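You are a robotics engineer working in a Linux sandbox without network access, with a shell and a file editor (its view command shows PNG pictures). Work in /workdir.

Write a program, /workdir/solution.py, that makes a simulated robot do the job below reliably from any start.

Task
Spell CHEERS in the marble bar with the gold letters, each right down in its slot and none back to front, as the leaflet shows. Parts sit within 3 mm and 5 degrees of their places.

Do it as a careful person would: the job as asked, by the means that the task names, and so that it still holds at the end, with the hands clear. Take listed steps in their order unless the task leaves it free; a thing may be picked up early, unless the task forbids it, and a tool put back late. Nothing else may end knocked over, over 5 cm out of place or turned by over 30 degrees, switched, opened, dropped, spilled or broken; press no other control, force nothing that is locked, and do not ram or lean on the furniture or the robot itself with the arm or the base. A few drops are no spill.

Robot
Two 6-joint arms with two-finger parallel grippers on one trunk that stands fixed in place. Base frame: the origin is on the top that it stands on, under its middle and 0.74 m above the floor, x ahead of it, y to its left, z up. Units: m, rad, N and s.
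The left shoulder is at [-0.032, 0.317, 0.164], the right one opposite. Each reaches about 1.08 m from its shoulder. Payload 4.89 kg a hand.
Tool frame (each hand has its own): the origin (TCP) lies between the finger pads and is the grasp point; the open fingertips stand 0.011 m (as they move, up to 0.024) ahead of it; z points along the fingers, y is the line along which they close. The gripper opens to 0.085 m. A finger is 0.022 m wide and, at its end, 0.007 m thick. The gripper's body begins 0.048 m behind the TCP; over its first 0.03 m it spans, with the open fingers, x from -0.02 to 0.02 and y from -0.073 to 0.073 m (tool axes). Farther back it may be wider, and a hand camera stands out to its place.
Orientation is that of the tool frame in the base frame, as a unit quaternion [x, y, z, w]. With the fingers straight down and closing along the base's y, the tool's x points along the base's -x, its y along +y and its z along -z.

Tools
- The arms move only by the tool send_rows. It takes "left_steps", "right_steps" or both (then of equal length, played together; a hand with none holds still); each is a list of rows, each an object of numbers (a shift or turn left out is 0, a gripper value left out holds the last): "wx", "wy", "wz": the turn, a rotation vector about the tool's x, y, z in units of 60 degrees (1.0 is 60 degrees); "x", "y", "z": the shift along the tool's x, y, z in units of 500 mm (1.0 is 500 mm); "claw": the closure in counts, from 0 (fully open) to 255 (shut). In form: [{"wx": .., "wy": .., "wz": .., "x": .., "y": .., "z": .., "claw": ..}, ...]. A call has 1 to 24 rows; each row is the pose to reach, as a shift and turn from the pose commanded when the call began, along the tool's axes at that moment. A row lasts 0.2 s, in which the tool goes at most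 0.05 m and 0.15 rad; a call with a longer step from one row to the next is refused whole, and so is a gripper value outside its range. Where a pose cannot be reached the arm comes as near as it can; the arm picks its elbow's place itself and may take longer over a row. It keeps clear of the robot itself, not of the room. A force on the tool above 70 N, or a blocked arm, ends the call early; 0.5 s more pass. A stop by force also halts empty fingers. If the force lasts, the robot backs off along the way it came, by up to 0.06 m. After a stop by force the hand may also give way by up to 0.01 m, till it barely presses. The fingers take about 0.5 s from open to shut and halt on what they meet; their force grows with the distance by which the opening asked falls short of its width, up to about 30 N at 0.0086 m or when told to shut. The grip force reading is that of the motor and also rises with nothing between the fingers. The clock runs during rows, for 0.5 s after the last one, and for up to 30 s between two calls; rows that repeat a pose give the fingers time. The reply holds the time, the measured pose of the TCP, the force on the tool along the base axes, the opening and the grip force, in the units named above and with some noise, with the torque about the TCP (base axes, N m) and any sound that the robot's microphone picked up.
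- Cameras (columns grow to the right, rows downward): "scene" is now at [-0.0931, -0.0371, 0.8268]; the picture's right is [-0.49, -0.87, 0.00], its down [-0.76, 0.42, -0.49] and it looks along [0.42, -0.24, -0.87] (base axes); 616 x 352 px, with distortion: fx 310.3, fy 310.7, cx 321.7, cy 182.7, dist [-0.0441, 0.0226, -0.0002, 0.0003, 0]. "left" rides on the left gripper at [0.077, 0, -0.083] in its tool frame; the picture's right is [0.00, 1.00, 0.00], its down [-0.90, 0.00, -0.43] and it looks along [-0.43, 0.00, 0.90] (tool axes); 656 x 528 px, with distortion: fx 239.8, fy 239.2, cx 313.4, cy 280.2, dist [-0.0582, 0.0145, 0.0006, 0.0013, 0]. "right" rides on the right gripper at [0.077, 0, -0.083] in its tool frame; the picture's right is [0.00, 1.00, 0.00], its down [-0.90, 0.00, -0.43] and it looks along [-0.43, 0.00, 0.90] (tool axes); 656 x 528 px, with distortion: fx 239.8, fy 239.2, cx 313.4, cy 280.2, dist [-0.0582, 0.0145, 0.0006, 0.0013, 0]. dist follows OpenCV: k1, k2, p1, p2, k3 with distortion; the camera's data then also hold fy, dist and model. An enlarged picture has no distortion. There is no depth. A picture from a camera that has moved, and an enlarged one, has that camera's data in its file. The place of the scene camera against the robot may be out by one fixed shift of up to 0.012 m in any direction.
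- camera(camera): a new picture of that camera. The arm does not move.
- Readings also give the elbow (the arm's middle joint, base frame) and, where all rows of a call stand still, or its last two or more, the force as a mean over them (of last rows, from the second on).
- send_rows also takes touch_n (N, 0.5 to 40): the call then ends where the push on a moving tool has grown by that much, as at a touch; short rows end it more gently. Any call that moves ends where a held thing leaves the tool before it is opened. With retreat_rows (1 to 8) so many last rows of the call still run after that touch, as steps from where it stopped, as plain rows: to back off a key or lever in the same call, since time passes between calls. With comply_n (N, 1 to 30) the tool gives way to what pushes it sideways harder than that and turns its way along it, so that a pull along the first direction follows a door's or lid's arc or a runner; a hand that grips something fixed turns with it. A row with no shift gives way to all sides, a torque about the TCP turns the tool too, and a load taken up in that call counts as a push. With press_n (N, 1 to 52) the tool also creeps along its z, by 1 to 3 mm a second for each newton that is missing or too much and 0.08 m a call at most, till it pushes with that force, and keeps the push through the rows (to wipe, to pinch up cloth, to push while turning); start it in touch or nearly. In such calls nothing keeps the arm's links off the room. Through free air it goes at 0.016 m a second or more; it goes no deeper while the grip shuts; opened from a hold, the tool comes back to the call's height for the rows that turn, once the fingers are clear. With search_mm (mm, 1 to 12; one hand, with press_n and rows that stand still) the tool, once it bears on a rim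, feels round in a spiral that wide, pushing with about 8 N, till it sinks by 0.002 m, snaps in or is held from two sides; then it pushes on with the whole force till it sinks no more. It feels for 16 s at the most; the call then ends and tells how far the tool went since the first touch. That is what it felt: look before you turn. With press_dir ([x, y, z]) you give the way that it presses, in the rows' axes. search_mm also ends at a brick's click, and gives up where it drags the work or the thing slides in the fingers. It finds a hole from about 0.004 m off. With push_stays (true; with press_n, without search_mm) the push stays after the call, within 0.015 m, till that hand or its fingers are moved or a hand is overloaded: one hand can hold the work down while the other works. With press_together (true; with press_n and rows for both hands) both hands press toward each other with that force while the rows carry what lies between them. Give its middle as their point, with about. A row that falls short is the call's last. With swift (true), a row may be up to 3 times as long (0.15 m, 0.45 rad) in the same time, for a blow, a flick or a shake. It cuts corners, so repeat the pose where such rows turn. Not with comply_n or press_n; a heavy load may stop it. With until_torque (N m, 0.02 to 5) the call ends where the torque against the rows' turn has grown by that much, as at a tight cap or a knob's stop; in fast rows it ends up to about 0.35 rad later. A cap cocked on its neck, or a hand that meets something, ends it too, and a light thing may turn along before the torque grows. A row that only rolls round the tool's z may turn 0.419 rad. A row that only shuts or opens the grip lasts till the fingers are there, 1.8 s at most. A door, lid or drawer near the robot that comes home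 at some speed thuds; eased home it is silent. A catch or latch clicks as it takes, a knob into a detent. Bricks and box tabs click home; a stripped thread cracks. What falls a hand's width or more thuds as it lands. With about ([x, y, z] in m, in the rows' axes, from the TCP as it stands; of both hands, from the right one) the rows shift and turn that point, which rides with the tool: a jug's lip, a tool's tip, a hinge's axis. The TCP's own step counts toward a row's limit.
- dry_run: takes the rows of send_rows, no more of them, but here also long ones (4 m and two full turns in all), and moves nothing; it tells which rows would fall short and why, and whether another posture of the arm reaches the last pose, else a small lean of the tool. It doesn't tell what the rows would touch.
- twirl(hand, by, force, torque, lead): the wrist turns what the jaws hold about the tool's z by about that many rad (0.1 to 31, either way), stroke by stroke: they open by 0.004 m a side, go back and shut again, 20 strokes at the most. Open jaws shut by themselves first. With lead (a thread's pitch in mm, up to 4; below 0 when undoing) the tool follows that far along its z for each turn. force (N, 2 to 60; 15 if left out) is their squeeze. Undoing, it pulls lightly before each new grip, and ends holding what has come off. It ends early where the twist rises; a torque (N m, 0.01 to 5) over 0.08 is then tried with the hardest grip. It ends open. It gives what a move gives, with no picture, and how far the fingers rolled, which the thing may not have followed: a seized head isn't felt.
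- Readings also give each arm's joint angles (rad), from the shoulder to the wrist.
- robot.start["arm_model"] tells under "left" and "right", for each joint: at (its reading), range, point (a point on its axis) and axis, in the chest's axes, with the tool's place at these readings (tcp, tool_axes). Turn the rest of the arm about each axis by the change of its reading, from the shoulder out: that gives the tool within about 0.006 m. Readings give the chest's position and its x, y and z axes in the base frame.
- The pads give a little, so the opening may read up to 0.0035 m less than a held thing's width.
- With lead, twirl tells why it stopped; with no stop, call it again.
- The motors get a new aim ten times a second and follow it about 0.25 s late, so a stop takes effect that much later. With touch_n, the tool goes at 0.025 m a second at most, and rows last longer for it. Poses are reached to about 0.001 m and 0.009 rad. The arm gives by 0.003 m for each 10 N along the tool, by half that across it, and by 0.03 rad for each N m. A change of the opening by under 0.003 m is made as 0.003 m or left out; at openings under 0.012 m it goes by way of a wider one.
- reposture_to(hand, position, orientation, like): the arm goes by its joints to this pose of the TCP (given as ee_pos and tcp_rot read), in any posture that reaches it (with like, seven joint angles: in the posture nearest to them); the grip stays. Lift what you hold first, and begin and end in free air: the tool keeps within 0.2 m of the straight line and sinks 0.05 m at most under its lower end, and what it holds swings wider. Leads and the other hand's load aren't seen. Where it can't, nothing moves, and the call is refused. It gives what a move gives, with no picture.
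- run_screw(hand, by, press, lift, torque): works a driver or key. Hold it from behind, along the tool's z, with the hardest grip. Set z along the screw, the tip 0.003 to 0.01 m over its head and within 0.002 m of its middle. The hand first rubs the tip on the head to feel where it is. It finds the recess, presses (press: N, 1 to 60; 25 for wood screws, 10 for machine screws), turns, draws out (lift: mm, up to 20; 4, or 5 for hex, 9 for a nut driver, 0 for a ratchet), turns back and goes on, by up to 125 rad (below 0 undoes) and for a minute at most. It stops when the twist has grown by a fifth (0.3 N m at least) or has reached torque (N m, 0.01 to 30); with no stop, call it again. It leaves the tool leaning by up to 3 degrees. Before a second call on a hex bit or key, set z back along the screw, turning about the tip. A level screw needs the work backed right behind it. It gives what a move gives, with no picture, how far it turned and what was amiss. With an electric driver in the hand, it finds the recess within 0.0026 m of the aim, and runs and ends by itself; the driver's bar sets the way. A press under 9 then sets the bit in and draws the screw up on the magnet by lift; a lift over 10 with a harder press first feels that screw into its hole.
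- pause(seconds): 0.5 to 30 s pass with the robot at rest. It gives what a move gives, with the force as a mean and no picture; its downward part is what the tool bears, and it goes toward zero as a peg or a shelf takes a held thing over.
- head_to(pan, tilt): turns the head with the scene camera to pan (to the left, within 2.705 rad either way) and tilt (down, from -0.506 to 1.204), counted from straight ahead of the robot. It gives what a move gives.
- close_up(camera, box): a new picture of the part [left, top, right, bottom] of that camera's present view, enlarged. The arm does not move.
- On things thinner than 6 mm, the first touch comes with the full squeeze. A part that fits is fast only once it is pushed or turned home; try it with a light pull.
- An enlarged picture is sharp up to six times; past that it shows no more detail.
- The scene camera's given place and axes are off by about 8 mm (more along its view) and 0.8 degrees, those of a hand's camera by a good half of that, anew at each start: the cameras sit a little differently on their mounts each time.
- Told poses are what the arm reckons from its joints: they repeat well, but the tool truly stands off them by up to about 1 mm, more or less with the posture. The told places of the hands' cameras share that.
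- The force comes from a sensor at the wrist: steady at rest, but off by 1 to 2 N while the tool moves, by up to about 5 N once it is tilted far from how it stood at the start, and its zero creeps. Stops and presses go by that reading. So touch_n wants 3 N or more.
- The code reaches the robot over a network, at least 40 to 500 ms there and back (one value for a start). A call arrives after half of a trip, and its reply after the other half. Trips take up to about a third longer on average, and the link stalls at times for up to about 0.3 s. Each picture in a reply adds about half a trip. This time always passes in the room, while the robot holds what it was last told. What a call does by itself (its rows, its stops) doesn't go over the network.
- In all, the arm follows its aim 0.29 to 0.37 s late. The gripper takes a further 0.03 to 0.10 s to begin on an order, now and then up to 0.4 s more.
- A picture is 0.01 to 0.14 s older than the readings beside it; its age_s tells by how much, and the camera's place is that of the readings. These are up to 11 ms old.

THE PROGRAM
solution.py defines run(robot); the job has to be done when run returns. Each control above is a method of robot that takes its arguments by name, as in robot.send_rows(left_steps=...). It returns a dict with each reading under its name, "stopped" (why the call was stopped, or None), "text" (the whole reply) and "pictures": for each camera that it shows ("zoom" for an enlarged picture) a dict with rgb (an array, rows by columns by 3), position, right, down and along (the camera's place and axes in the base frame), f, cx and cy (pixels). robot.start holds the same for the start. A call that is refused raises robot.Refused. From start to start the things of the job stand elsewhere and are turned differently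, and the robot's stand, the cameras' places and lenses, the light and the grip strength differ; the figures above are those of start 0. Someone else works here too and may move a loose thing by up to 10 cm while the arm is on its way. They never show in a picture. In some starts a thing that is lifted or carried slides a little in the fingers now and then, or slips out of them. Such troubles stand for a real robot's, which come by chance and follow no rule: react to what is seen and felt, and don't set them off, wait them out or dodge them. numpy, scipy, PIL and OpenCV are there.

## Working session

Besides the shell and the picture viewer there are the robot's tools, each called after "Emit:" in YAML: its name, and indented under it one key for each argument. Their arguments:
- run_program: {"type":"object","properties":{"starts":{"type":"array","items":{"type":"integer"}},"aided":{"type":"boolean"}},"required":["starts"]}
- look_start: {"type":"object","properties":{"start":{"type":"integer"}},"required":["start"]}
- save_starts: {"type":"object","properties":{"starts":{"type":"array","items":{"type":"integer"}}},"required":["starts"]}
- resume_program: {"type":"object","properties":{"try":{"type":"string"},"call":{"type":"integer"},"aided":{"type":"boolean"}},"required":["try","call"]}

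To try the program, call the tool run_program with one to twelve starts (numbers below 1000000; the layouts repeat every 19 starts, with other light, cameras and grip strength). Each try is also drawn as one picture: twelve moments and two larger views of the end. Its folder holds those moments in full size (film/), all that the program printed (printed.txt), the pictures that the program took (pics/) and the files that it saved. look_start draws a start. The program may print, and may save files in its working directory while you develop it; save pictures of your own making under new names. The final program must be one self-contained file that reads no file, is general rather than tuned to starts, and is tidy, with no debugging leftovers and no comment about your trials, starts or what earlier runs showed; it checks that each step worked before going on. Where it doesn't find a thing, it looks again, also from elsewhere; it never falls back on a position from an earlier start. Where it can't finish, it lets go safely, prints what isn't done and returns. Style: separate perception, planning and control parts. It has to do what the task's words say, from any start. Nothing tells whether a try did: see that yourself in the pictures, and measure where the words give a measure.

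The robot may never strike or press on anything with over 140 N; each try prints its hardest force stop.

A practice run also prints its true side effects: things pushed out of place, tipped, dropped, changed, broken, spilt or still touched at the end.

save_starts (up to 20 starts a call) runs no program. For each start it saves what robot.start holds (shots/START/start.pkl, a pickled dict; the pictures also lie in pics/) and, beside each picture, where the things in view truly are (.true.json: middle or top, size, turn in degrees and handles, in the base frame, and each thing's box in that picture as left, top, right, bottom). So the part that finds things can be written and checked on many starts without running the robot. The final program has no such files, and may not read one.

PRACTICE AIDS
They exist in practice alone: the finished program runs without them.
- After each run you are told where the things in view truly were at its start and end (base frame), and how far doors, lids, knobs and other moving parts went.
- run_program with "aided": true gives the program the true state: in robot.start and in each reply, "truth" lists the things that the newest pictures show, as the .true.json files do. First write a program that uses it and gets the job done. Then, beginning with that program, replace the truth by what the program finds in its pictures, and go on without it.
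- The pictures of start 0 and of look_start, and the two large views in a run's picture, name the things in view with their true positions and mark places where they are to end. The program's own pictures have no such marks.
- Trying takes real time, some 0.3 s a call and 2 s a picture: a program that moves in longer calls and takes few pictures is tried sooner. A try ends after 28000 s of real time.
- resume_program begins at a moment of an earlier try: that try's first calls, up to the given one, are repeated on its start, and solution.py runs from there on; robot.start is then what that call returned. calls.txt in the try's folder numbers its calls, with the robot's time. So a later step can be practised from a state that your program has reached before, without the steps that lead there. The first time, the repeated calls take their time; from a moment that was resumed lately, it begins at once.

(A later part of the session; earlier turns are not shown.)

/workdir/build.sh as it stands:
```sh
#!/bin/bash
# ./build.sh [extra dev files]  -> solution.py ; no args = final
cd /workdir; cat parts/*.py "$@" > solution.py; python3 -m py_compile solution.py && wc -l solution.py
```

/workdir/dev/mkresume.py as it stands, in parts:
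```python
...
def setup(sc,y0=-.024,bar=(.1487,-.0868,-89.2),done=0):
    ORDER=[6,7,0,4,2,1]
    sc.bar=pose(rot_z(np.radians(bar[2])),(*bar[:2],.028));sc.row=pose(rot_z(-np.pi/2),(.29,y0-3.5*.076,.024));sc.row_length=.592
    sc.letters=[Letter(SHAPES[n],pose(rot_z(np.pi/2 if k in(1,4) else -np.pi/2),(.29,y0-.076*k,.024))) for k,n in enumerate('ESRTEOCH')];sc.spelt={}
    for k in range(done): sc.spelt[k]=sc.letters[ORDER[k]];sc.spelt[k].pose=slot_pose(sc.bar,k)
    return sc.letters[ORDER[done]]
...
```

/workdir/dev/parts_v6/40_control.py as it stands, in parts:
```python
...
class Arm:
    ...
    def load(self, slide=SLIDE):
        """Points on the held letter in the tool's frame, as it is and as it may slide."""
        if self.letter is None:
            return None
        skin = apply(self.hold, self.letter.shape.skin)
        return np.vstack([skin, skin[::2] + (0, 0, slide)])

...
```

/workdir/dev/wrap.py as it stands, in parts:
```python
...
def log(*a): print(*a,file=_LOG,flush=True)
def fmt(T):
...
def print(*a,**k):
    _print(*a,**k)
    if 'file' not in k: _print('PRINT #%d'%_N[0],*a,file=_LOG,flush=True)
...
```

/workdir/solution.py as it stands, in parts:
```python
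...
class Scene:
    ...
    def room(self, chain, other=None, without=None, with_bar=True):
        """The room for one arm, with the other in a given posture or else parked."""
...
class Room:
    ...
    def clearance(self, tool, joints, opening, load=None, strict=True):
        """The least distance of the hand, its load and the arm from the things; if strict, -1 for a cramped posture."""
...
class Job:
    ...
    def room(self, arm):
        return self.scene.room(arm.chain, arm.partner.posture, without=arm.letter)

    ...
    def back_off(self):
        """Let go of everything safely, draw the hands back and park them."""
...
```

```bash
cd /workdir && cat parts/30_planning.py | sed -n 1,330p
```

```text
# ======================================================================
# Planning
# ======================================================================

DOWN = np.diag([-1.0, 1.0, -1.0])
CAMERA_MOUNT = np.array([0.077, 0.0, -0.083])  # In the tool's frame, as is the wrist.
WRIST = np.array([0.0, 0.0, -0.242])
WIDEST = 0.085
HEADROOM = 0.28        # Nothing on the table is taller.
BASE_RADIUS = 0.095    # What the hands leave free round an arm's base,
TRUNK_RADIUS = 0.065   # and round the foot of the trunk.
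LIMB_RADIUS = 0.06
LIMB_MARGIN = 0.012    # Only the hands may come closer to a thing than this.
JOINT_MARGIN = 0.11
LANE = 0.165           # The wanted distance between the bar's slots and the rack's letters.
APPROACH = 0.065       # How far short of a grip the hand stops to look.

Grip = collections.namedtuple("Grip", "pose width opening")  # The pose is the tool's, in the thing's frame.


class Chain:
    """An arm's kinematics, from the robot's own description of it."""

    def __init__(self, model, chest, parking):
        self.used = [k for k, axis in enumerate(model["axis"]) if np.any(axis)]
        self.axes = np.array([unit(chest[:3, :3] @ model["axis"][k]) for k in self.used])
        self.points = apply(chest, np.array(model["point"])[self.used])
        self.rest = np.array(model["at"])[self.used]
        self.limits = np.array(model["range"])[self.used]
        left, _, right = np.linalg.svd(np.array(model["tool_axes"]).T)
        self.tool = chest @ pose(left @ right, model["tcp"])
        self.base = self.points[0] * [1, 1, 0]
        self.parked = Posture(self, self.facing(parking), self.forward(self.facing(parking))[0], WIDEST)

    def forward(self, joints):
        """The tool's pose, and each joint's point and axis."""
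        carried, points, axes = np.eye(4), [], []
        for point, axis, angle in zip(self.points, self.axes, joints - self.rest):
            points.append(apply(carried, point))
            axes.append(carried[:3, :3] @ axis)
            rotation = turn(axis * angle)
            carried = carried @ pose(rotation, point - rotation @ point)
        return carried @ self.tool, np.array(points), np.array(axes)

    def solve(self, goal, near=None):
        """The joint angles for a pose, next to given ones or else with the elbow up; None if out of reach."""
        joints = self._seed(goal) if near is None else near.copy()
        for _ in range(25):
            tool, points, axes = self.forward(joints)
            error = np.r_[goal[:3, 3] - tool[:3, 3], tool[:3, :3] @ rotation_between(tool, goal)]
            if np.abs(error).max() < 2e-4:
                if near is None:
                    joints[-1] = wrap(joints[-1])
                return joints if self._leeway(joints, tool) > (0.03 if near is None else 0) else None
            jacobian = np.hstack([np.cross(axes, tool[:3, 3] - points), axes])
            step = np.linalg.solve(jacobian @ jacobian.T + 1e-5 * np.eye(6), jacobian @ error)
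            joints += step / max(1, np.abs(step).max() / 0.4)
        return None

    def _leeway(self, joints, tool):
        """Roughly the angle that is left before a joint nears its end, or the posture a singular one."""
        ends = np.minimum(joints - self.limits[:, 0], self.limits[:, 1] - joints).min() - JOINT_MARGIN
        return min(ends, joints[4] - 0.27, np.linalg.norm((apply(tool, WRIST) - self.base)[:2]) / 0.155 - 1)

    def _seed(self, goal):
        joints = self.facing(0.0)
        wrist, wanted = (apply(place, WRIST) - self.base for place in (self.forward(joints)[0], goal))
        aside = np.arcsin(np.clip(wrist[1] / np.hypot(*wanted[:2]), -0.9, 0.9))
        joints = self.facing(np.arctan2(wanted[1], wanted[0]) - aside)
        across = self.forward(joints)[0][:3, :3].T @ goal[:3, :3]
        roll = np.arctan2(across[1, 0] - across[0, 1], across[0, 0] + across[1, 1])
        joints[-1] += roll * np.sign(self.axes[-1] @ self.tool[:3, 2])
        return joints

    def facing(self, azimuth):
        """A folded posture with the fingers down, well above the table, that faces this way."""
        return np.array([azimuth * self.axes[0, 2], -0.2, 1.6, 1.4, np.pi / 2, 0.0])

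    def limbs(self, joints):
        """The middles of balls that fill the arm: from the shoulder to the wrist."""
        tool, points, _ = self.forward(joints)
        aside = points[1] - points[0]
        corners = np.vstack([points[0] + 0.4 * aside, points[0] + 1.15 * aside, points[1], points[2] + aside,
                             points[2:5], apply(tool, [WRIST, (0, 0, -0.17)])])
        return np.vstack([np.linspace(start, end, count + 1)[1:] for start, end, count
                          in zip(corners, corners[1:], (3, 1, 9, 3, 9, 3, 3, 2))])

    def column(self):
        """The middles of balls that fill the arm's base."""
        return self.base + np.outer(np.linspace(0, 0.19, 6), UP)


def fingertip(opening):
    """How far the fingertips stand ahead of the TCP."""
    return 0.024 - 0.013 * (max(opening - 0.01, 0) / 0.075) ** 2


@functools.lru_cache(maxsize=64)
def hand_points(opening):
    """Points that fill the gripper and its camera, in the tool's frame."""
    tip, inner = fingertip(opening), opening / 2
    finger = np.vstack([box_points((-0.011, inner, tip - 0.006), (0.011, inner + 0.007, tip), 0.006),
                        box_points((-0.011, inner, tip - 0.042), (0.011, inner + 0.012, tip - 0.008), 0.007),
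                        box_points((-0.0135, inner, tip - 0.06), (0.0135, inner + 0.031, tip - 0.042), 0.01),
                        box_points((-0.0195, 0.03, -0.092), (0.0195, 0.068, -0.052), 0.014)])
    return np.vstack([finger, finger * [1, -1, 1],
                      box_points((-0.02, -0.03, -0.075), (0.02, 0.03, -0.05), 0.014),
                      box_points((-0.04, -0.036, -0.13), (0.04, 0.036, -0.075), 0.02),
                      box_points((-0.054, -0.019, -0.122), (-0.04, 0.019, -0.082), 0.014),
                      box_points((0.045, -0.02, -0.118), (0.097, 0.02, -0.081), 0.014)])


class Posture:
    """The space that an arm takes up: the middles of balls along its limbs, and points in its hand."""

    def __init__(self, chain, joints, tool, opening):
        self.chain, self.tool = chain, tool
        self.limbs = chain.limbs(joints)
        self.hand = apply(tool, hand_points(round(opening, 3)))


def block(frame, low, high):
    """A box as its six bounding planes."""
    normals = np.vstack([frame[:3, :3].T, -frame[:3, :3].T])
    return np.column_stack([normals, -normals @ frame[:3, 3] - np.r_[high, np.negative(low)]])


def letter_blocks(place):
    half = THICKNESS / 2
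    return [block(place, (-FOOT_HALF, -half, 0), (FOOT_HALF, half, LETTER_HEIGHT)),
            block(place, (-TAB_HALF, -half, -TAB_LENGTH), (TAB_HALF, half, 0))]


def block_distance(blocks, points):
    """How near the points come to the blocks; below zero inside."""
    planes = np.reshape(blocks, (-1, 6, 4)).transpose(1, 0, 2)
    beyond = planes[..., :3] @ points.T + planes[..., 3:]
    return (np.linalg.norm(np.maximum(beyond, 0), axis=0) + np.minimum(beyond.max(axis=0), 0)).min(initial=1.0)


def base_distance(chains, points):
    """How near the points come to the arms' bases and the trunk's foot."""
    posts = [(chain.base, BASE_RADIUS, 0.26) for chain in chains] + [(np.zeros(3), TRUNK_RADIUS, 0.1)]
    return min(np.maximum(np.linalg.norm(points[:, :2] - middle[:2], axis=1) - radius, points[:, 2] - top).min()
               for middle, radius, top in posts)


class Scene:
    """What has been seen on the table."""

    def __init__(self, chains):
        self.chains = chains
        self.bar = None
        self.row, self.row_length = None, 0.0
        self.letters = []
        self.spelt = {}  # The letters that sit in the bar, by their slots.

    @property
    def free(self):
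        return free_slots(self.spelt)

    def partner(self, chain):
        return self.chains[1 - self.chains.index(chain)]

    def others(self, letter):
        return [other for other in self.letters if other is not letter]

    def move_bar(self, bar):
        for letter in self.spelt.values():
            letter.pose = bar @ inverse(self.bar) @ letter.pose
        self.bar = bar

    def rack_block(self):
        half = np.array([self.row_length / 2 + 0.02, RACK_WIDTH / 2])
        return block(self.row, (*-half, -1), (*half, 0))

    def bar_block(self):
        return block(self.bar, (*-BAR_SIZE[:2] / 2, -1), (*BAR_SIZE[:2] / 2, 0))

    def surroundings(self):
        """The hands go low only between the robot and the rack, or a letter behind it; the rest may be in use."""
        far, top = 2.0, HEADROOM - RACK_HEIGHT
        slope = self.row @ pose(rot_x(-0.34), (0, 0.04, 0))
        free = max([0] + [apply(inverse(slope) @ letter.pose, letter.shape.skin)[:, 1].max() + 0.015
                          for letter in self.letters])
        behind = block(self.row, (-far, 0, -1), (far, far, top))
        behind[4] = block(slope, (-far, free, -far), (far, far, far))[4]
        end = self.row_length / 2 + 0.165
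        return [behind, block(self.row, (-far, 0.35, -1), (far, far, far)),
                block(self.row, (-far, -0.125, -1), (-end, far, 0.16 - RACK_HEIGHT))]

    def room(self, chain, other=None, without=None, with_bar=True):
        """The room for one arm, with the other in a given posture or else parked."""
        other = other or self.partner(chain).parked
        if self.row is None:
            return Room(chain, other, [], floor=HEADROOM)
        blocks = self.surroundings() + [self.rack_block()]
        if not self.letters:
            half = np.array([self.row_length / 2, THICKNESS / 2])
            blocks.append(block(self.row, (*-half, 0), (*half, LETTER_HEIGHT)))
        if with_bar:
            blocks.append(self.bar_block())
        for letter in self.others(without):
            if with_bar or letter not in self.spelt.values():
                blocks += letter_blocks(letter.pose)
        return Room(chain, other, blocks)


class Room:
    """What one arm keeps off: blocks, a floor, its own body and the other arm."""

    def __init__(self, chain, other, blocks, floor=0.0):
        self.chain, self.other = chain, other
        self.blocks = np.array(blocks)
        self.floor = floor

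    def clearance(self, tool, joints, opening, load=None, strict=True):
        """The least distance of the hand, its load and the arm from the things; if strict, -1 for a cramped posture."""
        own = Posture(self.chain, joints, tool, opening)
        points = own.hand if load is None else np.vstack([own.hand, apply(tool, load)])
        limbs = min(block_distance(self.blocks, own.limbs), own.limbs[13:, 2].min() - self.floor) - LIMB_RADIUS
        if strict and (limbs < LIMB_MARGIN or self._near_body(own, points)):
            return -1.0
        return min(limbs, block_distance(self.blocks, points), points[:, 2].min() - self.floor,
                   cdist(points[::3], self.other.hand[::3]).min() - 0.01)

    def _near_body(self, own, points):
        other = self.other
        return (base_distance((own.chain, other.chain), points) < -0.005
                or cdist(own.limbs, other.limbs).min() < 2 * LIMB_RADIUS + 0.01
                or cdist(own.hand[::3], np.vstack([own.limbs[:13], other.limbs])).min() < LIMB_RADIUS + 0.027
                or cdist(other.hand[::3], own.limbs).min() < LIMB_RADIUS + 0.027)

    def fits_hand(self, tool, opening):
        """A quick first test that leaves out the arms."""
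        hand = apply(tool, hand_points(opening)[::3])
        return base_distance((self.chain, self.other.chain), hand) > -0.005 and block_distance(self.blocks, hand) > 0

    def in_sight(self, tool, points):
        """Whether the robot's body leaves the hand's camera a free view of these points."""
        body = np.vstack([self.chain.limbs(self.chain.solve(tool))[:25], self.other.limbs,
                          self.chain.column(), self.other.chain.column()])
        lines = np.linspace(apply(tool, CAMERA_MOUNT)[None], points, 20).reshape(-1, 3)
        return cdist(lines, body).min() > LIMB_RADIUS + 0.012

    def allows(self, path, opening, margin, load=None, joints=None, strict=True):
        """Whether the arm can follow a path of close poses and keep a margin all the way."""
        for tool in path:
            joints = self.chain.solve(tool, joints)
            if joints is None or self.clearance(tool, joints, opening, load, strict) < margin:
                return False
        return True


def routes(room, start, joints, goal, opening, load=None, detours=(), margin=0.015):
    """Lists of waypoints to the goal that keep clear of the room: by the given detours, then ever higher."""
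    chain = room.chain
    goal_joints = chain.solve(goal)
    if goal_joints is None:
        return
    margin = min(margin, room.clearance(goal, goal_joints, opening, load))
    if margin < 0:
        return
    at_start = room.clearance(start, joints, opening, load)
    low, high = sorted((start[2, 3], goal[2, 3]))
    heights = (0, high, high + 0.03, high + 0.07, low + 0.06, low + 0.13, high + 0.13, high + 0.22)
    overs = [[at_height(end, max(height, end[2, 3])) for end in (start, goal)] for height in heights]
    for ends, arced in [*itertools.product(detours, [False]), *itertools.product(overs[:6], [False]),
                        *itertools.product(overs, [True]), *itertools.product(overs[6:], [False])]:
        first, last = chain.solve(ends[0], joints), chain.solve(ends[1], goal_joints)
        if first is None or last is None:
            continue
        # The joints say which way round the hand turns.
        shares = np.linspace(0, 1, 2 + int(np.abs(last - first).max() / 0.4))[1:-1]
        sweep = [chain.forward(first + share * (last - first))[0] for share in shares]
        if not arced:
            for tool, share in zip(sweep, shares):
                tool[:3, 3] = ends[0][:3, 3] + share * (ends[1][:3, 3] - ends[0][:3, 3])
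        # A hand that starts close to something may stay that close only while it leaves.
        leaving, onward = steps_between(start, ends[0], 0.02, 0.15), [*sweep, ends[1], goal]
        if (room.allows(leaving, opening, min(margin, at_start) - 0.001, load, joints)
                and room.allows(steps_along(ends[0], onward, 0.02, 0.15), opening,
                                max(min(margin, at_start) - 0.001, min(margin, 0.004) - 0.001), load, first)):
            yield [ends[0], *onward]


def ways_out(room, start, joints, opening, load):
    """The ends of short, straight moves that take an arm out of a cramped posture, the upward ones first."""
    margin = np.clip(room.clearance(start, joints, opening, load, strict=False) - 0.001, 0, 0.01)
    directions = sorted((unit(way) for way in box_points((-1, -1, -1), (1, 1, 1), 1) if way.any()),
                        key=lambda way: -way[2])
    for length, direction in itertools.product((0.04, 0.08, 0.14), directions):
        goal = shift(*length * direction) @ start
        if (room.allows([goal], opening, 0.015, load, joints)
                and room.allows(steps_between(start, goal, 0.01, 1), opening, margin, load, joints, strict=False)):
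            yield goal


def lanes(row, start, goal):
    """Detours that carry a letter low along the near side of the rack, instead of over its letters.

    They leave that side early if they can, to keep away from what stands beyond the rack's end.
    """
    first, last = (apply(inverse(row), end[:3, 3])[0] for end in (start, goal))
    sides = ((0.07, 0, 0), (0.05, 0, 0), (0.04, 0.005, 0.3), (0.03, 0.02, 0.3), (0.03, 0.02, 0.5))
    for share, (offset, rise, lean) in itertools.product((0.5, 0.7, 1), sides):
        height = start[2, 3] + rise - row[2, 3]
        yield [pose(turn(-lean * row[:3, 0]) @ end[:3, :3], apply(row, (along, -offset, height)))
               for end, along in ((start, first), (goal, first + share * (last - first)))]


def waiting_places(scene, slot):
    """Poses beside a slot for a letter to be measured in, the first ones short of what stands beyond the rack's end."""
    beyond = max(-apply(inverse(scene.row), slot[:3, 3])[0] - scene.row_length / 2 - 0.02, 0)
    return [slot @ shift(*offset) for offset in ((beyond, 0.056, 0.045), (beyond + 0.04, 0.056, 0.045),
                                                 (beyond, 0.075, 0.045), (0, 0.056, 0.045), (0, 0.04, 0.14))]


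def viewpoint(target, distance, yaw, lean=0.0, azimuth=0.0):
    """The tool's pose whose camera has the target straight ahead, with the fingers leaning towards an azimuth."""
    rotation = turn(-lean * rot_z(azimuth)[:, 1]) @ rot_z(yaw) @ DOWN
    return pose(rotation, target - rotation @ (CAMERA_MOUNT + distance * UP))


def face_viewpoints(place, distances):
    """Viewpoints on the front of what stands at a place, the squarest first, and then on its back."""
    target = apply(place, (0, 0, 0.04))
    normal = heading(place) + np.pi / 2
```

```bash
cd /workdir && cat > dev/b_escape.py <<'EOF'

def body(job):
    setup(job.scene,y0=-.024,bar=(.123,-.086,-88),done=2)
    for a in job.arms: log(a.side,fmt(a.tool),job.room(a).clearance(a.tool,a.joints,a.opening))
    job.back_off()
    for a in job.arms: print(a.side,fmt(a.tool),a.joints)
EOF
ls runs/033_start44*/cams.pkl | head -2; python3 dev/mkresume.py 1006 033_start440 dev/b_escape.py && python3 -m py_compile solution.py && echo ok
```

```text
runs/033_start440/cams.pkl
runs/033_start441/cams.pkl
ok
```

Emit:
resume_program:
  try: "035_start1006"
  call: 152

```text
start 1006: the program ran to its end; ended at 326 s after 8 calls; force stops 0; side effects: none; picture: runs/038_start1006/film.png
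truly, at the start (base frame, m): marble bar middle [0.204, -0.272, 0.014], turned -88.0 degrees; c-shaped letter middle [0.29, -0.48, 0.054], turned -90.0 degrees; h-shaped letter middle [0.29, -0.556, 0.055], turned -90.0 degrees; e-shaped letter middle [0.29, -0.024, 0.055], turned -90.0 degrees; e-shaped letter middle [0.29, -0.328, 0.055], turned 90.0 degrees; r-shaped letter middle [0.29, -0.176, 0.055], turned -90.0 degrees; s-shaped letter middle [0.29, -0.1, 0.054], turned 90.0 degrees; sign leaflet middle [0.58, -0.193, 0.133], turned -98.0 degrees; flute bowl middle [0.24, 0.202, 0.076], turned -90.0 degrees; t-shaped letter middle [0.29, -0.252, 0.055], turned -90.0 degrees; flute bowl middle [0.285, 0.274, 0.076], turned -90.0 degrees; flute bowl middle [0.195, 0.276, 0.076], turned -90.0 degrees
truly, at the end (base frame, m): marble bar middle [0.123, -0.086, 0.014], turned -89.0 degrees; c-shaped letter middle [0.119, 0.079, 0.058], turned -89.0 degrees; h-shaped letter middle [0.121, 0.013, 0.059], turned -88.0 degrees; e-shaped letter middle [0.29, -0.024, 0.055], turned -90.0 degrees; e-shaped letter middle [0.29, -0.328, 0.055], turned 90.0 degrees; r-shaped letter middle [0.29, -0.176, 0.055], turned -90.0 degrees; s-shaped letter middle [0.29, -0.1, 0.054], turned 90.0 degrees; flute leaflet middle [0.539, 0.47, 0.133], turned -90.0 degrees; flute bowl middle [0.285, 0.274, 0.076], turned -90.0 degrees; flute bowl middle [0.24, 0.202, 0.076], turned -90.0 degrees; flute bowl middle [0.195, 0.276, 0.076], turned -90.0 degrees
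left (460.9 286.2 405.8 | 179.9 0.2 179.8) [ 0.002 -0.204  1.602  1.401  1.573 -0.002]
right (347.2 -731.4 405.2 | 180.0 0.0 114.3) [-1.147 -0.201  1.6    1.4    1.571 -0.002]
```

```bash
cd /workdir && ./build.sh && grep -c "DEV ONLY" solution.py; awk 'length>120' solution.py | wc -l; md5sum solution.py
```

```text
1944 solution.py
0
0
f9ab2c13e70b61b05ac6bb487b0d3e45  solution.py
```

Emit:
run_program:
  starts: [1010,1011,1012,1013,1014,1015,1016,1017,1018,1019]

```text
start 1010: the program ran to its end; ended at 707 s after 365 calls; force stops 0; side effects: none; picture: runs/039_start1010/film.png
truly, at the start (base frame, m): marble bar middle [0.193, -0.301, 0.014], turned -85.0 degrees; c-shaped letter middle [0.29, -0.48, 0.054], turned -90.0 degrees; h-shaped letter middle [0.29, -0.556, 0.055], turned -90.0 degrees; e-shaped letter middle [0.29, -0.024, 0.055], turned -90.0 degrees; e-shaped letter middle [0.29, -0.328, 0.055], turned 90.0 degrees; r-shaped letter middle [0.29, -0.176, 0.055], turned -90.0 degrees; s-shaped letter middle [0.29, -0.1, 0.054], turned 90.0 degrees; sign leaflet middle [0.484, -0.246, 0.133], turned -77.0 degrees; t-shaped letter middle [0.29, -0.252, 0.055], turned -90.0 degrees; flute bowl middle [0.24, 0.202, 0.076], turned -90.0 degrees; flute bowl middle [0.285, 0.274, 0.076], turned -90.0 degrees
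truly, at the end (base frame, m): marble bar middle [0.125, -0.087, 0.014], turned -89.0 degrees; c-shaped letter middle [0.121, 0.079, 0.058], turned -89.0 degrees; h-shaped letter middle [0.123, 0.013, 0.059], turned -89.0 degrees; e-shaped letter middle [0.124, -0.054, 0.059], turned -89.0 degrees; e-shaped letter middle [0.126, -0.12, 0.059], turned -89.0 degrees; r-shaped letter middle [0.127, -0.186, 0.059], turned -89.0 degrees; s-shaped letter middle [0.128, -0.252, 0.058], turned -89.0 degrees; sign leaflet middle [0.484, -0.246, 0.133], turned -77.0 degrees; t-shaped letter middle [0.29, -0.252, 0.055], turned -90.0 degrees; flute leaflet middle [0.539, 0.47, 0.133], turned -90.0 degrees; flute bowl middle [0.285, 0.274, 0.076], turned -90.0 degrees; o-shaped letter middle [0.29, -0.404, 0.054], turned -90.0 degrees; flute bowl middle [0.24, 0.202, 0.076], turned -90.0 degrees; flute bowl middle [0.195, 0.276, 0.076], turned -90.0 degrees
Trouble: there is no room to put the letter S in as it is held.

start 1011: the program ran to its end; ended at 510 s after 313 calls; force stops 0; side effects: none; picture: runs/039_start1011/film.png
truly, at the start (base frame, m): marble bar middle [0.2, -0.347, 0.014], turned -92.0 degrees; c-shaped letter middle [0.29, -0.53, 0.054], turned -90.0 degrees; h-shaped letter middle [0.29, -0.606, 0.055], turned -90.0 degrees; e-shaped letter middle [0.29, -0.074, 0.055], turned -90.0 degrees; e-shaped letter middle [0.29, -0.378, 0.055], turned 90.0 degrees; r-shaped letter middle [0.29, -0.226, 0.055], turned -90.0 degrees; s-shaped letter middle [0.29, -0.15, 0.054], turned 90.0 degrees; flute bowl middle [0.24, 0.152, 0.076], turned -90.0 degrees; t-shaped letter middle [0.29, -0.302, 0.055], turned -90.0 degrees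; flute bowl middle [0.285, 0.224, 0.076], turned -90.0 degrees; sign leaflet middle [0.508, -0.461, 0.133], turned -97.0 degrees
truly, at the end (base frame, m): marble bar middle [0.126, -0.086, 0.014], turned -89.0 degrees; c-shaped letter middle [0.123, 0.079, 0.058], turned -89.0 degrees; h-shaped letter middle [0.124, 0.013, 0.059], turned -89.0 degrees; e-shaped letter middle [0.125, -0.053, 0.059], turned -89.0 degrees; e-shaped letter middle [0.126, -0.119, 0.059], turned -89.0 degrees; r-shaped letter middle [0.127, -0.185, 0.059], turned -89.0 degrees; s-shaped letter middle [0.129, -0.251, 0.058], turned -89.0 degrees; flute leaflet middle [0.539, 0.42, 0.133], turned -90.0 degrees; t-shaped letter middle [0.29, -0.302, 0.055], turned -90.0 degrees; flute bowl middle [0.285, 0.224, 0.076], turned -90.0 degrees; sign leaflet middle [0.508, -0.461, 0.133], turned -97.0 degrees; flute bowl middle [0.24, 0.152, 0.076], turned -90.0 degrees; o-shaped letter middle [0.29, -0.454, 0.054], turned -90.0 degrees; flute bowl middle [0.195, 0.226, 0.076], turned -90.0 degrees

start 1012: the program ran to its end; ended at 498 s after 316 calls; force stops 0; side effects: none; picture: runs/039_start1012/film.png
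truly, at the start (base frame, m): marble bar middle [0.203, -0.253, 0.014], turned -87.0 degrees; c-shaped letter middle [0.29, -0.48, 0.054], turned -90.0 degrees; h-shaped letter middle [0.29, -0.556, 0.055], turned -90.0 degrees; e-shaped letter middle [0.29, -0.024, 0.055], turned -90.0 degrees; e-shaped letter middle [0.29, -0.328, 0.055], turned 90.0 degrees; r-shaped letter middle [0.29, -0.176, 0.055], turned -90.0 degrees; s-shaped letter middle [0.29, -0.1, 0.054], turned 90.0 degrees; t-shaped letter middle [0.29, -0.252, 0.055], turned -90.0 degrees; sign leaflet middle [0.446, -0.382, 0.133], turned -93.0 degrees; flute bowl middle [0.24, 0.202, 0.076], turned -90.0 degrees; o-shaped letter middle [0.29, -0.404, 0.054], turned -90.0 degrees; flute bowl middle [0.285, 0.274, 0.076], turned -90.0 degrees
truly, at the end (base frame, m): marble bar middle [0.124, -0.086, 0.014], turned -89.0 degrees; c-shaped letter middle [0.12, 0.079, 0.058], turned -88.0 degrees; h-shaped letter middle [0.121, 0.013, 0.059], turned -89.0 degrees; e-shaped letter middle [0.123, -0.053, 0.059], turned -89.0 degrees; e-shaped letter middle [0.125, -0.12, 0.059], turned -88.0 degrees; r-shaped letter middle [0.126, -0.185, 0.059], turned -88.0 degrees; s-shaped letter middle [0.128, -0.251, 0.058], turned -89.0 degrees; sign leaflet middle [0.446, -0.382, 0.133], turned -93.0 degrees; t-shaped letter middle [0.29, -0.252, 0.055], turned -90.0 degrees; flute leaflet middle [0.539, 0.47, 0.133], turned -90.0 degrees; flute bowl middle [0.285, 0.274, 0.076], turned -90.0 degrees; o-shaped letter middle [0.29, -0.404, 0.054], turned -90.0 degrees; flute bowl middle [0.24, 0.202, 0.076], turned -90.0 degrees; flute bowl middle [0.195, 0.276, 0.076], turned -90.0 degrees

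start 1013: the program ran to its end; ended at 516 s after 308 calls; force stops 0; side effects: none; picture: runs/039_start1013/film.png
truly, at the start (base frame, m): marble bar middle [0.177, -0.266, 0.014], turned -92.0 degrees; c-shaped letter middle [0.29, -0.48, 0.054], turned -90.0 degrees; h-shaped letter middle [0.29, -0.556, 0.055], turned -90.0 degrees; e-shaped letter middle [0.29, -0.024, 0.055], turned -90.0 degrees; e-shaped letter middle [0.29, -0.328, 0.055], turned 90.0 degrees; r-shaped letter middle [0.29, -0.176, 0.055], turned -90.0 degrees; s-shaped letter middle [0.29, -0.1, 0.054], turned 90.0 degrees; t-shaped letter middle [0.29, -0.252, 0.055], turned -90.0 degrees; sign leaflet middle [0.526, -0.33, 0.133], turned -106.0 degrees; flute bowl middle [0.24, 0.202, 0.076], turned -90.0 degrees; flute bowl middle [0.285, 0.274, 0.076], turned -90.0 degrees
truly, at the end (base frame, m): marble bar middle [0.125, -0.086, 0.014], turned -89.0 degrees; c-shaped letter middle [0.121, 0.079, 0.058], turned -89.0 degrees; h-shaped letter middle [0.122, 0.013, 0.059], turned -89.0 degrees; e-shaped letter middle [0.124, -0.053, 0.059], turned -89.0 degrees; e-shaped letter middle [0.125, -0.119, 0.059], turned -89.0 degrees; r-shaped letter middle [0.126, -0.185, 0.059], turned -89.0 degrees; s-shaped letter middle [0.128, -0.251, 0.058], turned -89.0 degrees; sign leaflet middle [0.526, -0.33, 0.133], turned -106.0 degrees; flute leaflet middle [0.539, 0.47, 0.133], turned -90.0 degrees; t-shaped letter middle [0.29, -0.252, 0.055], turned -90.0 degrees; flute bowl middle [0.285, 0.274, 0.076], turned -90.0 degrees; flute bowl middle [0.24, 0.202, 0.076], turned -90.0 degrees; o-shaped letter middle [0.29, -0.404, 0.054], turned -90.0 degrees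; flute bowl middle [0.195, 0.276, 0.076], turned -90.0 degrees

start 1014: the program ran to its end; ended at 603 s after 311 calls; force stops 0; side effects: none; picture: runs/039_start1014/film.png
truly, at the start (base frame, m): marble bar middle [0.185, -0.338, 0.014], turned -84.0 degrees; c-shaped letter middle [0.29, -0.48, 0.054], turned -90.0 degrees; h-shaped letter middle [0.29, -0.556, 0.055], turned -90.0 degrees; e-shaped letter middle [0.29, -0.024, 0.055], turned -90.0 degrees; e-shaped letter middle [0.29, -0.328, 0.055], turned 90.0 degrees; r-shaped letter middle [0.29, -0.176, 0.055], turned -90.0 degrees; s-shaped letter middle [0.29, -0.1, 0.054], turned 90.0 degrees; t-shaped letter middle [0.29, -0.252, 0.055], turned -90.0 degrees; sign leaflet middle [0.556, -0.361, 0.133], turned -85.0 degrees; flute bowl middle [0.24, 0.202, 0.076], turned -90.0 degrees; o-shaped letter middle [0.29, -0.404, 0.054], turned -90.0 degrees
truly, at the end (base frame, m): marble bar middle [0.124, -0.086, 0.014], turned -89.0 degrees; c-shaped letter middle [0.121, 0.079, 0.058], turned -89.0 degrees; h-shaped letter middle [0.122, 0.013, 0.059], turned -89.0 degrees; e-shaped letter middle [0.124, -0.054, 0.059], turned -89.0 degrees; e-shaped letter middle [0.125, -0.119, 0.059], turned -89.0 degrees; r-shaped letter middle [0.127, -0.185, 0.059], turned -89.0 degrees; s-shaped letter middle [0.128, -0.251, 0.058], turned -89.0 degrees; sign leaflet middle [0.556, -0.361, 0.133], turned -85.0 degrees; t-shaped letter middle [0.29, -0.252, 0.055], turned -90.0 degrees; flute leaflet middle [0.539, 0.47, 0.133], turned -90.0 degrees; flute bowl middle [0.285, 0.274, 0.076], turned -90.0 degrees; o-shaped letter middle [0.29, -0.404, 0.054], turned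 -90.0 degrees; flute bowl middle [0.24, 0.202, 0.076], turned -90.0 degrees; flute bowl middle [0.195, 0.276, 0.076], turned -90.0 degrees

start 1015: the program ran to its end; ended at 874 s after 455 calls; force stops 0; side effects: none; picture: runs/039_start1015/film.png
truly, at the start (base frame, m): marble bar middle [0.176, -0.261, 0.014], turned -91.0 degrees; c-shaped letter middle [0.29, -0.48, 0.054], turned -90.0 degrees; h-shaped letter middle [0.29, -0.556, 0.055], turned -90.0 degrees; e-shaped letter middle [0.29, -0.024, 0.055], turned -90.0 degrees; e-shaped letter middle [0.29, -0.328, 0.055], turned 90.0 degrees; r-shaped letter middle [0.29, -0.176, 0.055], turned -90.0 degrees; s-shaped letter middle [0.29, -0.1, 0.054], turned 90.0 degrees; sign leaflet middle [0.525, -0.338, 0.133], turned -82.0 degrees; t-shaped letter middle [0.29, -0.252, 0.055], turned -90.0 degrees; flute bowl middle [0.24, 0.202, 0.076], turned -90.0 degrees; o-shaped letter middle [0.29, -0.404, 0.054], turned -90.0 degrees; flute bowl middle [0.285, 0.274, 0.076], turned -90.0 degrees
truly, at the end (base frame, m): marble bar middle [0.125, -0.085, 0.014], turned -89.0 degrees; c-shaped letter middle [0.123, 0.08, 0.058], turned -89.0 degrees; h-shaped letter middle [0.124, 0.014, 0.059], turned -89.0 degrees; e-shaped letter middle [0.124, -0.053, 0.059], turned -89.0 degrees; e-shaped letter middle [0.125, -0.118, 0.059], turned -89.0 degrees; r-shaped letter middle [0.126, -0.185, 0.059], turned -90.0 degrees; s-shaped letter middle [0.128, -0.25, 0.058], turned -89.0 degrees; sign leaflet middle [0.525, -0.338, 0.133], turned -82.0 degrees; t-shaped letter middle [0.29, -0.252, 0.055], turned -90.0 degrees; flute leaflet middle [0.539, 0.47, 0.133],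 turned -90.0 degrees; flute bowl middle [0.285, 0.274, 0.076], turned -90.0 degrees; flute bowl middle [0.251, 0.237, 0.076], turned -61.0 degrees; o-shaped letter middle [0.29, -0.404, 0.054], turned -90.0 degrees; flute bowl middle [0.195, 0.276, 0.076], turned -90.0 degrees
Trouble: the letter H slipped out of the fingers.
Trouble: the letter H slipped out of the fingers.

start 1016: the program ran to its end; ended at 718 s after 403 calls; force stops 0; side effects: none; picture: runs/039_start1016/film.png
truly, at the start (base frame, m): marble bar middle [0.211, -0.251, 0.014], turned -85.0 degrees; c-shaped letter middle [0.29, -0.48, 0.054], turned -90.0 degrees; h-shaped letter middle [0.29, -0.556, 0.055], turned -90.0 degrees; e-shaped letter middle [0.29, -0.024, 0.055], turned -90.0 degrees; e-shaped letter middle [0.29, -0.328, 0.055], turned 90.0 degrees; r-shaped letter middle [0.29, -0.176, 0.055], turned -90.0 degrees; s-shaped letter middle [0.29, -0.1, 0.054], turned 90.0 degrees; t-shaped letter middle [0.29, -0.252, 0.055], turned -90.0 degrees; flute bowl middle [0.24, 0.202, 0.076], turned -90.0 degrees; flute bowl middle [0.285, 0.274, 0.076], turned -90.0 degrees; o-shaped letter middle [0.29, -0.404, 0.054], turned -90.0 degrees
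truly, at the end (base frame, m): marble bar middle [0.122, -0.085, 0.014], turned -88.0 degrees; c-shaped letter middle [0.117, 0.079, 0.058], turned -88.0 degrees; h-shaped letter middle [0.119, 0.014, 0.059], turned -88.0 degrees; e-shaped letter middle [0.12, -0.053, 0.059], turned -88.0 degrees; e-shaped letter middle [0.123, -0.118, 0.059], turned -88.0 degrees; r-shaped letter middle [0.125, -0.184, 0.059], turned -88.0 degrees; s-shaped letter middle [0.127, -0.25, 0.058], turned -88.0 degrees; flute leaflet middle [0.539, 0.47, 0.133], turned -90.0 degrees; t-shaped letter middle [0.29, -0.252, 0.055], turned -90.0 degrees; flute bowl middle [0.285, 0.274, 0.076], turned -90.0 degrees; sign leaflet middle [0.536, -0.425, 0.133], turned -88.0 degrees; o-shaped letter middle [0.29, -0.404, 0.054], turned -90.0 degrees; flute bowl middle [0.24, 0.202, 0.076], turned -90.0 degrees; flute bowl middle [0.195, 0.276, 0.076], turned -90.0 degrees
Trouble: there is no room to put the letter H in as it is held.

start 1017: the program ran to its end; ended at 520 s after 310 calls; force stops 0; side effects: none; picture: runs/039_start1017/film.png
truly, at the start (base frame, m): marble bar middle [0.205, -0.273, 0.014], turned -96.0 degrees; c-shaped letter middle [0.29, -0.48, 0.054], turned -90.0 degrees; h-shaped letter middle [0.29, -0.556, 0.055], turned -90.0 degrees; e-shaped letter middle [0.29, -0.024, 0.055], turned -90.0 degrees; e-shaped letter middle [0.29, -0.328, 0.055], turned 90.0 degrees; r-shaped letter middle [0.29, -0.176, 0.055], turned -90.0 degrees; s-shaped letter middle [0.29, -0.1, 0.054], turned 90.0 degrees; flute bowl middle [0.24, 0.202, 0.076], turned -90.0 degrees; t-shaped letter middle [0.29, -0.252, 0.055], turned -90.0 degrees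; flute bowl middle [0.285, 0.274, 0.076], turned -90.0 degrees; sign leaflet middle [0.456, -0.357, 0.133], turned -79.0 degrees; flute bowl middle [0.195, 0.276, 0.076], turned -90.0 degrees
truly, at the end (base frame, m): marble bar middle [0.124, -0.086, 0.014], turned -88.0 degrees; c-shaped letter middle [0.119, 0.079, 0.058], turned -88.0 degrees; h-shaped letter middle [0.121, 0.013, 0.059], turned -89.0 degrees; e-shaped letter middle [0.123, -0.053, 0.059], turned -89.0 degrees; e-shaped letter middle [0.124, -0.119, 0.059], turned -89.0 degrees; r-shaped letter middle [0.127, -0.186, 0.059], turned -89.0 degrees; s-shaped letter middle [0.128, -0.252, 0.058], turned -89.0 degrees; sign leaflet middle [0.456, -0.357, 0.133], turned -79.0 degrees; t-shaped letter middle [0.29, -0.252, 0.055], turned -90.0 degrees; flute leaflet middle [0.539, 0.47, 0.133], turned -90.0 degrees; flute bowl middle [0.285, 0.274, 0.076], turned -90.0 degrees; o-shaped letter middle [0.29, -0.404, 0.054], turned -90.0 degrees; flute bowl middle [0.24, 0.202, 0.076], turned -90.0 degrees; flute bowl middle [0.195, 0.276, 0.076], turned -90.0 degrees

start 1018: the program ran to its end; ended at 864 s after 474 calls; force stops 0; side effects: none; picture: runs/039_start1018/film.png
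truly, at the start (base frame, m): marble bar middle [0.21, -0.33, 0.014], turned -86.0 degrees; c-shaped letter middle [0.29, -0.48, 0.054], turned -90.0 degrees; h-shaped letter middle [0.29, -0.556, 0.055], turned -90.0 degrees; e-shaped letter middle [0.29, -0.024, 0.055], turned -90.0 degrees; e-shaped letter middle [0.29, -0.328, 0.055], turned 90.0 degrees; r-shaped letter middle [0.29, -0.176, 0.055], turned -90.0 degrees; s-shaped letter middle [0.29, -0.1, 0.054], turned 90.0 degrees; t-shaped letter middle [0.29, -0.252, 0.055], turned -90.0 degrees; sign leaflet middle [0.449, -0.332, 0.133], turned -93.0 degrees; flute bowl middle [0.24, 0.202, 0.076], turned -90.0 degrees
truly, at the end (base frame, m): marble bar middle [0.124, -0.087, 0.014], turned -89.0 degrees; c-shaped letter middle [0.12, 0.078, 0.058], turned -89.0 degrees; h-shaped letter middle [0.121, 0.012, 0.059], turned -89.0 degrees; e-shaped letter middle [0.123, -0.054, 0.059], turned -89.0 degrees; e-shaped letter middle [0.125, -0.12, 0.059], turned -89.0 degrees; r-shaped letter middle [0.126, -0.186, 0.059], turned -88.0 degrees; s-shaped letter middle [0.128, -0.252, 0.058], turned -89.0 degrees; sign leaflet middle [0.449, -0.332, 0.133], turned -93.0 degrees; flute leaflet middle [0.539, 0.47, 0.133], turned -90.0 degrees; t-shaped letter middle [0.29, -0.252, 0.055], turned -90.0 degrees; flute bowl middle [0.285, 0.274, 0.076], turned -90.0 degrees; o-shaped letter middle [0.29, -0.404, 0.054], turned -90.0 degrees; flute bowl middle [0.24, 0.202, 0.076], turned -90.0 degrees; flute bowl middle [0.195, 0.276, 0.076], turned -90.0 degrees
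Trouble: there is no room to put the letter H in as it is held.
Trouble: the letter S slipped out of the fingers.

start 1019: the program ran to its end; ended at 544 s after 313 calls; force stops 0; side effects: none; picture: runs/039_start1019/film.png
truly, at the start (base frame, m): marble bar middle [0.193, -0.357, 0.014], turned -100.0 degrees; c-shaped letter middle [0.29, -0.53, 0.054], turned -90.0 degrees; h-shaped letter middle [0.29, -0.606, 0.055], turned -90.0 degrees; e-shaped letter middle [0.29, -0.074, 0.055], turned -90.0 degrees; e-shaped letter middle [0.29, -0.378, 0.055], turned 90.0 degrees; r-shaped letter middle [0.29, -0.226, 0.055], turned -90.0 degrees; s-shaped letter middle [0.29, -0.15, 0.054], turned 90.0 degrees; flute bowl middle [0.24, 0.152, 0.076], turned -90.0 degrees; flute bowl middle [0.285, 0.224, 0.076], turned -90.0 degrees; t-shaped letter middle [0.29, -0.302, 0.055], turned -90.0 degrees; flute bowl middle [0.195, 0.226, 0.076], turned -90.0 degrees
truly, at the end (base frame, m): marble bar middle [0.126, -0.087, 0.014], turned -89.0 degrees; c-shaped letter middle [0.124, 0.078, 0.058], turned -89.0 degrees; h-shaped letter middle [0.125, 0.012, 0.059], turned -89.0 degrees; e-shaped letter middle [0.126, -0.054, 0.059], turned -89.0 degrees; e-shaped letter middle [0.127, -0.12, 0.059], turned -89.0 degrees; r-shaped letter middle [0.128, -0.186, 0.059], turned -89.0 degrees; s-shaped letter middle [0.128, -0.252, 0.058], turned -89.0 degrees; flute leaflet middle [0.539, 0.42, 0.133], turned -90.0 degrees; t-shaped letter middle [0.29, -0.302, 0.055], turned -90.0 degrees; sign leaflet middle [0.59, -0.406, 0.133], turned -83.0 degrees; flute bowl middle [0.285, 0.224, 0.076], turned -90.0 degrees; flute bowl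 middle [0.24, 0.152, 0.076], turned -90.0 degrees; o-shaped letter middle [0.29, -0.454, 0.054], turned -90.0 degrees; flute bowl middle [0.195, 0.226, 0.076], turned -90.0 degrees
```

```bash
cd /workdir; md5sum solution.py; cat runs/039_start1015/printed.txt; ls runs/039_start1015 runs/039_start1015/film; ls runs/039_start1015/pics | grep png | tr '\n' ' '
```

```text
f9ab2c13e70b61b05ac6bb487b0d3e45  solution.py
Trouble: the letter H slipped out of the fingers.
Trouble: the letter H slipped out of the fingers.
runs/039_start1015:
calls.txt
film
film.png
pics
printed.txt
solution.py

runs/039_start1015/film:
00_0s.png
01_40s.png
02_64s.png
03_100s.png
04_154s.png
05_216s.png
06_273s.png
07_387s.png
08_538s.png
09_705s.png
10_783s.png
11_874s.png
000_left.png 000_right.png 000_scene.png 009_left.png 013_left.png 017_left.png 020_left.png 024_left.png 031_left.png 044_left.png 050_left.png 061_left.png 065_left.png 066_zoom.png 070_left.png 071_zoom.png 074_left.png 075_zoom.png 084_right.png 088_right.png 091_right.png 095_right.png 101_right.png 117_right.png 122_left.png 123_zoom.png 125_zoom.png 128_zoom.png 134_zoom.png 137_zoom.png 150_right.png 169_right.png 173_right.png 176_right.png 181_right.png 185_right.png 190_right.png 214_right.png 217_right.png 220_right.png 225_right.png 229_right.png 237_left.png 260_left.png 263_left.png 266_left.png 270_left.png 273_left.png 277_left.png 296_right.png 299_right.png 302_right.png 303_left.png 309_right.png 326_right.png 330_left.png 331_zoom.png 332_zoom.png 335_zoom.png 340_zoom.png 343_zoom.png 351_right.png 364_right.png 369_left.png 370_zoom.png 371_zoom.png 374_zoom.png 379_zoom.png 382_zoom.png 391_right.png 405_right.png 410_left.png 411_zoom.png 412_zoom.png 415_zoom.png 420_zoom.png 423_zoom.png 430_right.png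 444_right.png 448_left.png 449_zoom.png 450_zoom.png 453_zoom.png 458_zoom.png 462_zoom.png 470_right.png 485_right.png 489_left.png 490_zoom.png 491_zoom.png 494_zoom.png 499_zoom.png 502_zoom.png 
```

View /workdir/runs/039_start1015/film.png

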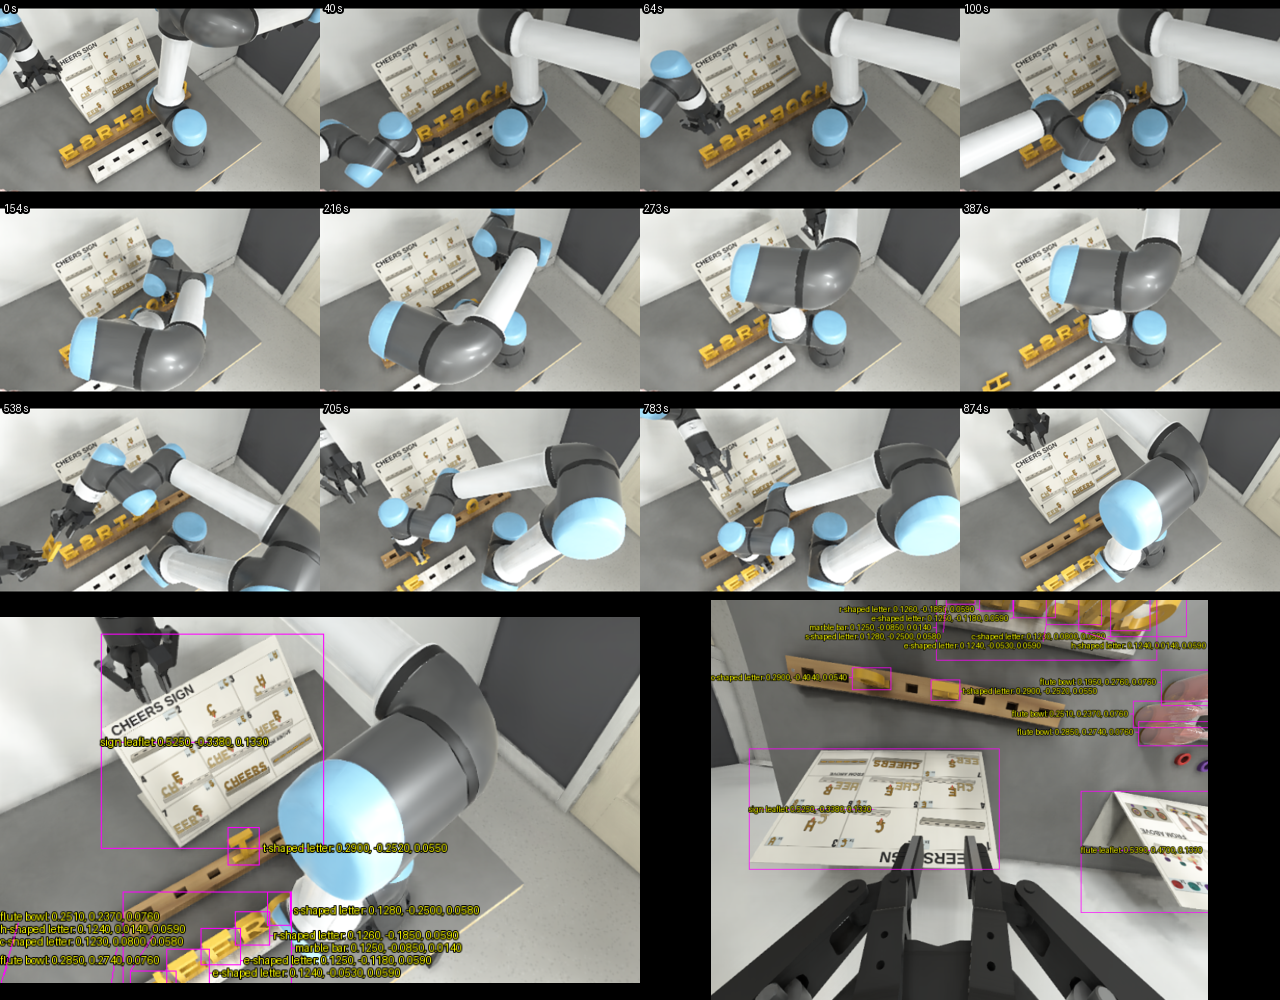

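```bash
cd /workdir && cat dev/mont.py; sed -n 150,280p runs/039_start1015/calls.txt | awk '{printf "%s:%s:%s ", $1,$2,$4}'; echo; cd runs/039_start1015/pics; python3 - <<'EOF'
from PIL import Image, ImageDraw
import json
names=['150_right','169_right','173_right','176_right','181_right','185_right','190_right','214_right','217_right','220_right','225_right','229_right','237_left','260_left','263_left','266_left']
W,H=410,330
M=Image.new('RGB',(W*4,H*4))
for i,n in enumerate(names):
    im=Image.open(n+'.png').convert('RGB').resize((W,H));d=ImageDraw.Draw(im);j=json.load(open(n+'.json'))
    d.text((4,4),n+' '+str([round(v,2) for v in j.get('position',[])]),fill=(255,255,0))
    M.paste(im,(W*(i%4),H*(i//4)))
M.save('/workdir/m1.png')
EOF
```

```text
import cv2,numpy as np,sys
def mont(ims,n=3,out='/workdir/m1.png',size=None):
    ims=[cv2.imread(f) if isinstance(f,str) else f for f in ims]
    if size: ims=[cv2.resize(i,size,interpolation=cv2.INTER_AREA) for i in ims]
    h=max(i.shape[0] for i in ims);w=max(i.shape[1] for i in ims)
    ims=[cv2.copyMakeBorder(i if i.ndim==3 else cv2.cvtColor(i,cv2.COLOR_GRAY2BGR),0,h-i.shape[0]+2,0,w-i.shape[1]+2,0) for i in ims]
    while len(ims)%n: ims.append(ims[0]*0)
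    cv2.imwrite(out,np.vstack([np.hstack(ims[r*n:r*n+n]) for r in range(len(ims)//n)]))
if __name__=='__main__':
    s=float(sys.argv[2]);mont(sys.argv[3:],int(sys.argv[1]),size=(int(656*s),int(528*s)))
150:273.9:dry_run 151:279.6:send_rows 152:282.9:send_rows 153:283.1:camera 154:288.9:send_rows 155:289.2:dry_run 156:293.6:send_rows 157:293.9:camera 158:295.6:send_rows 159:296.9:send_rows 160:298.2:send_rows 161:301.5:send_rows 162:302.7:send_rows 163:304.4:send_rows 164:306.0:send_rows 165:307.5:send_rows 166:308.6:dry_run 167:314.3:send_rows 168:319.9:send_rows 169:323.5:send_rows 170:325.3:send_rows 171:325.9:dry_run 172:331.5:send_rows 173:337.2:send_rows 174:337.7:dry_run 175:343.4:send_rows 176:349.1:send_rows 177:350.8:send_rows 178:351.0:camera 179:351.6:dry_run 180:354.3:send_rows 181:354.5:camera 182:355.2:dry_run 183:359.1:send_rows 184:359.3:camera 185:359.9:dry_run 186:365.7:send_rows 187:368.0:send_rows 188:368.3:camera 189:368.8:dry_run 190:374.5:send_rows 191:376.6:send_rows 192:376.8:camera 193:381.6:dry_run 194:387.4:send_rows 195:392.9:send_rows 196:394.3:send_rows 197:394.7:dry_run 198:399.9:send_rows 199:400.2:camera 200:401.9:send_rows 201:403.1:send_rows 202:404.4:send_rows 203:407.6:send_rows 204:408.9:send_rows 205:410.5:send_rows 206:412.1:send_rows 207:413.6:send_rows 208:413.9:dry_run 209:419.6:send_rows 210:425.0:send_rows 211:427.3:send_rows 212:429.3:send_rows 213:430.9:send_rows 214:433.0:send_rows 215:433.3:dry_run 216:439.0:send_rows 217:440.0:send_rows 218:440.4:dry_run 219:444.9:send_rows 220:445.2:camera 221:445.7:dry_run 222:448.4:send_rows 223:448.6:camera 224:449.1:dry_run 225:452.6:send_rows 226:452.8:camera 227:453.3:dry_run 228:457.2:send_rows 229:457.5:camera 230:458.0:dry_run 231:462.4:send_rows 232:462.7:camera 233:468.4:send_rows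 234:468.7:dry_run 235:473.4:send_rows 236:473.7:camera 237:475.3:send_rows 238:476.6:send_rows 239:477.9:send_rows 240:480.9:send_rows 241:482.2:send_rows 242:483.4:send_rows 243:484.7:send_rows 244:486.4:send_rows 245:488.0:send_rows 246:489.4:send_rows 247:490.2:dry_run 248:495.9:send_rows 249:501.5:send_rows 250:502.2:dry_run 251:508.2:send_rows 252:513.8:send_rows 253:514.1:camera 254:514.7:dry_run 255:519.2:send_rows 256:519.4:camera 257:520.1:dry_run 258:525.8:send_rows 259:526.1:camera 260:526.6:camera 261:528.9:send_rows 262:529.2:dry_run 263:534.9:send_rows 264:537.9:send_rows 265:538.3:camera 266:540.1:send_rows 267:541.3:send_rows 268:542.5:send_rows 269:545.8:send_rows 270:547.1:send_rows 271:548.4:send_rows 272:549.6:send_rows 273:551.2:send_rows 274:553.5:send_rows 275:555.6:send_rows 276:555.9:dry_run 277:560.5:send_rows 278:560.8:dry_run 279:566.4:send_rows 280:568.1:send_rows 
```

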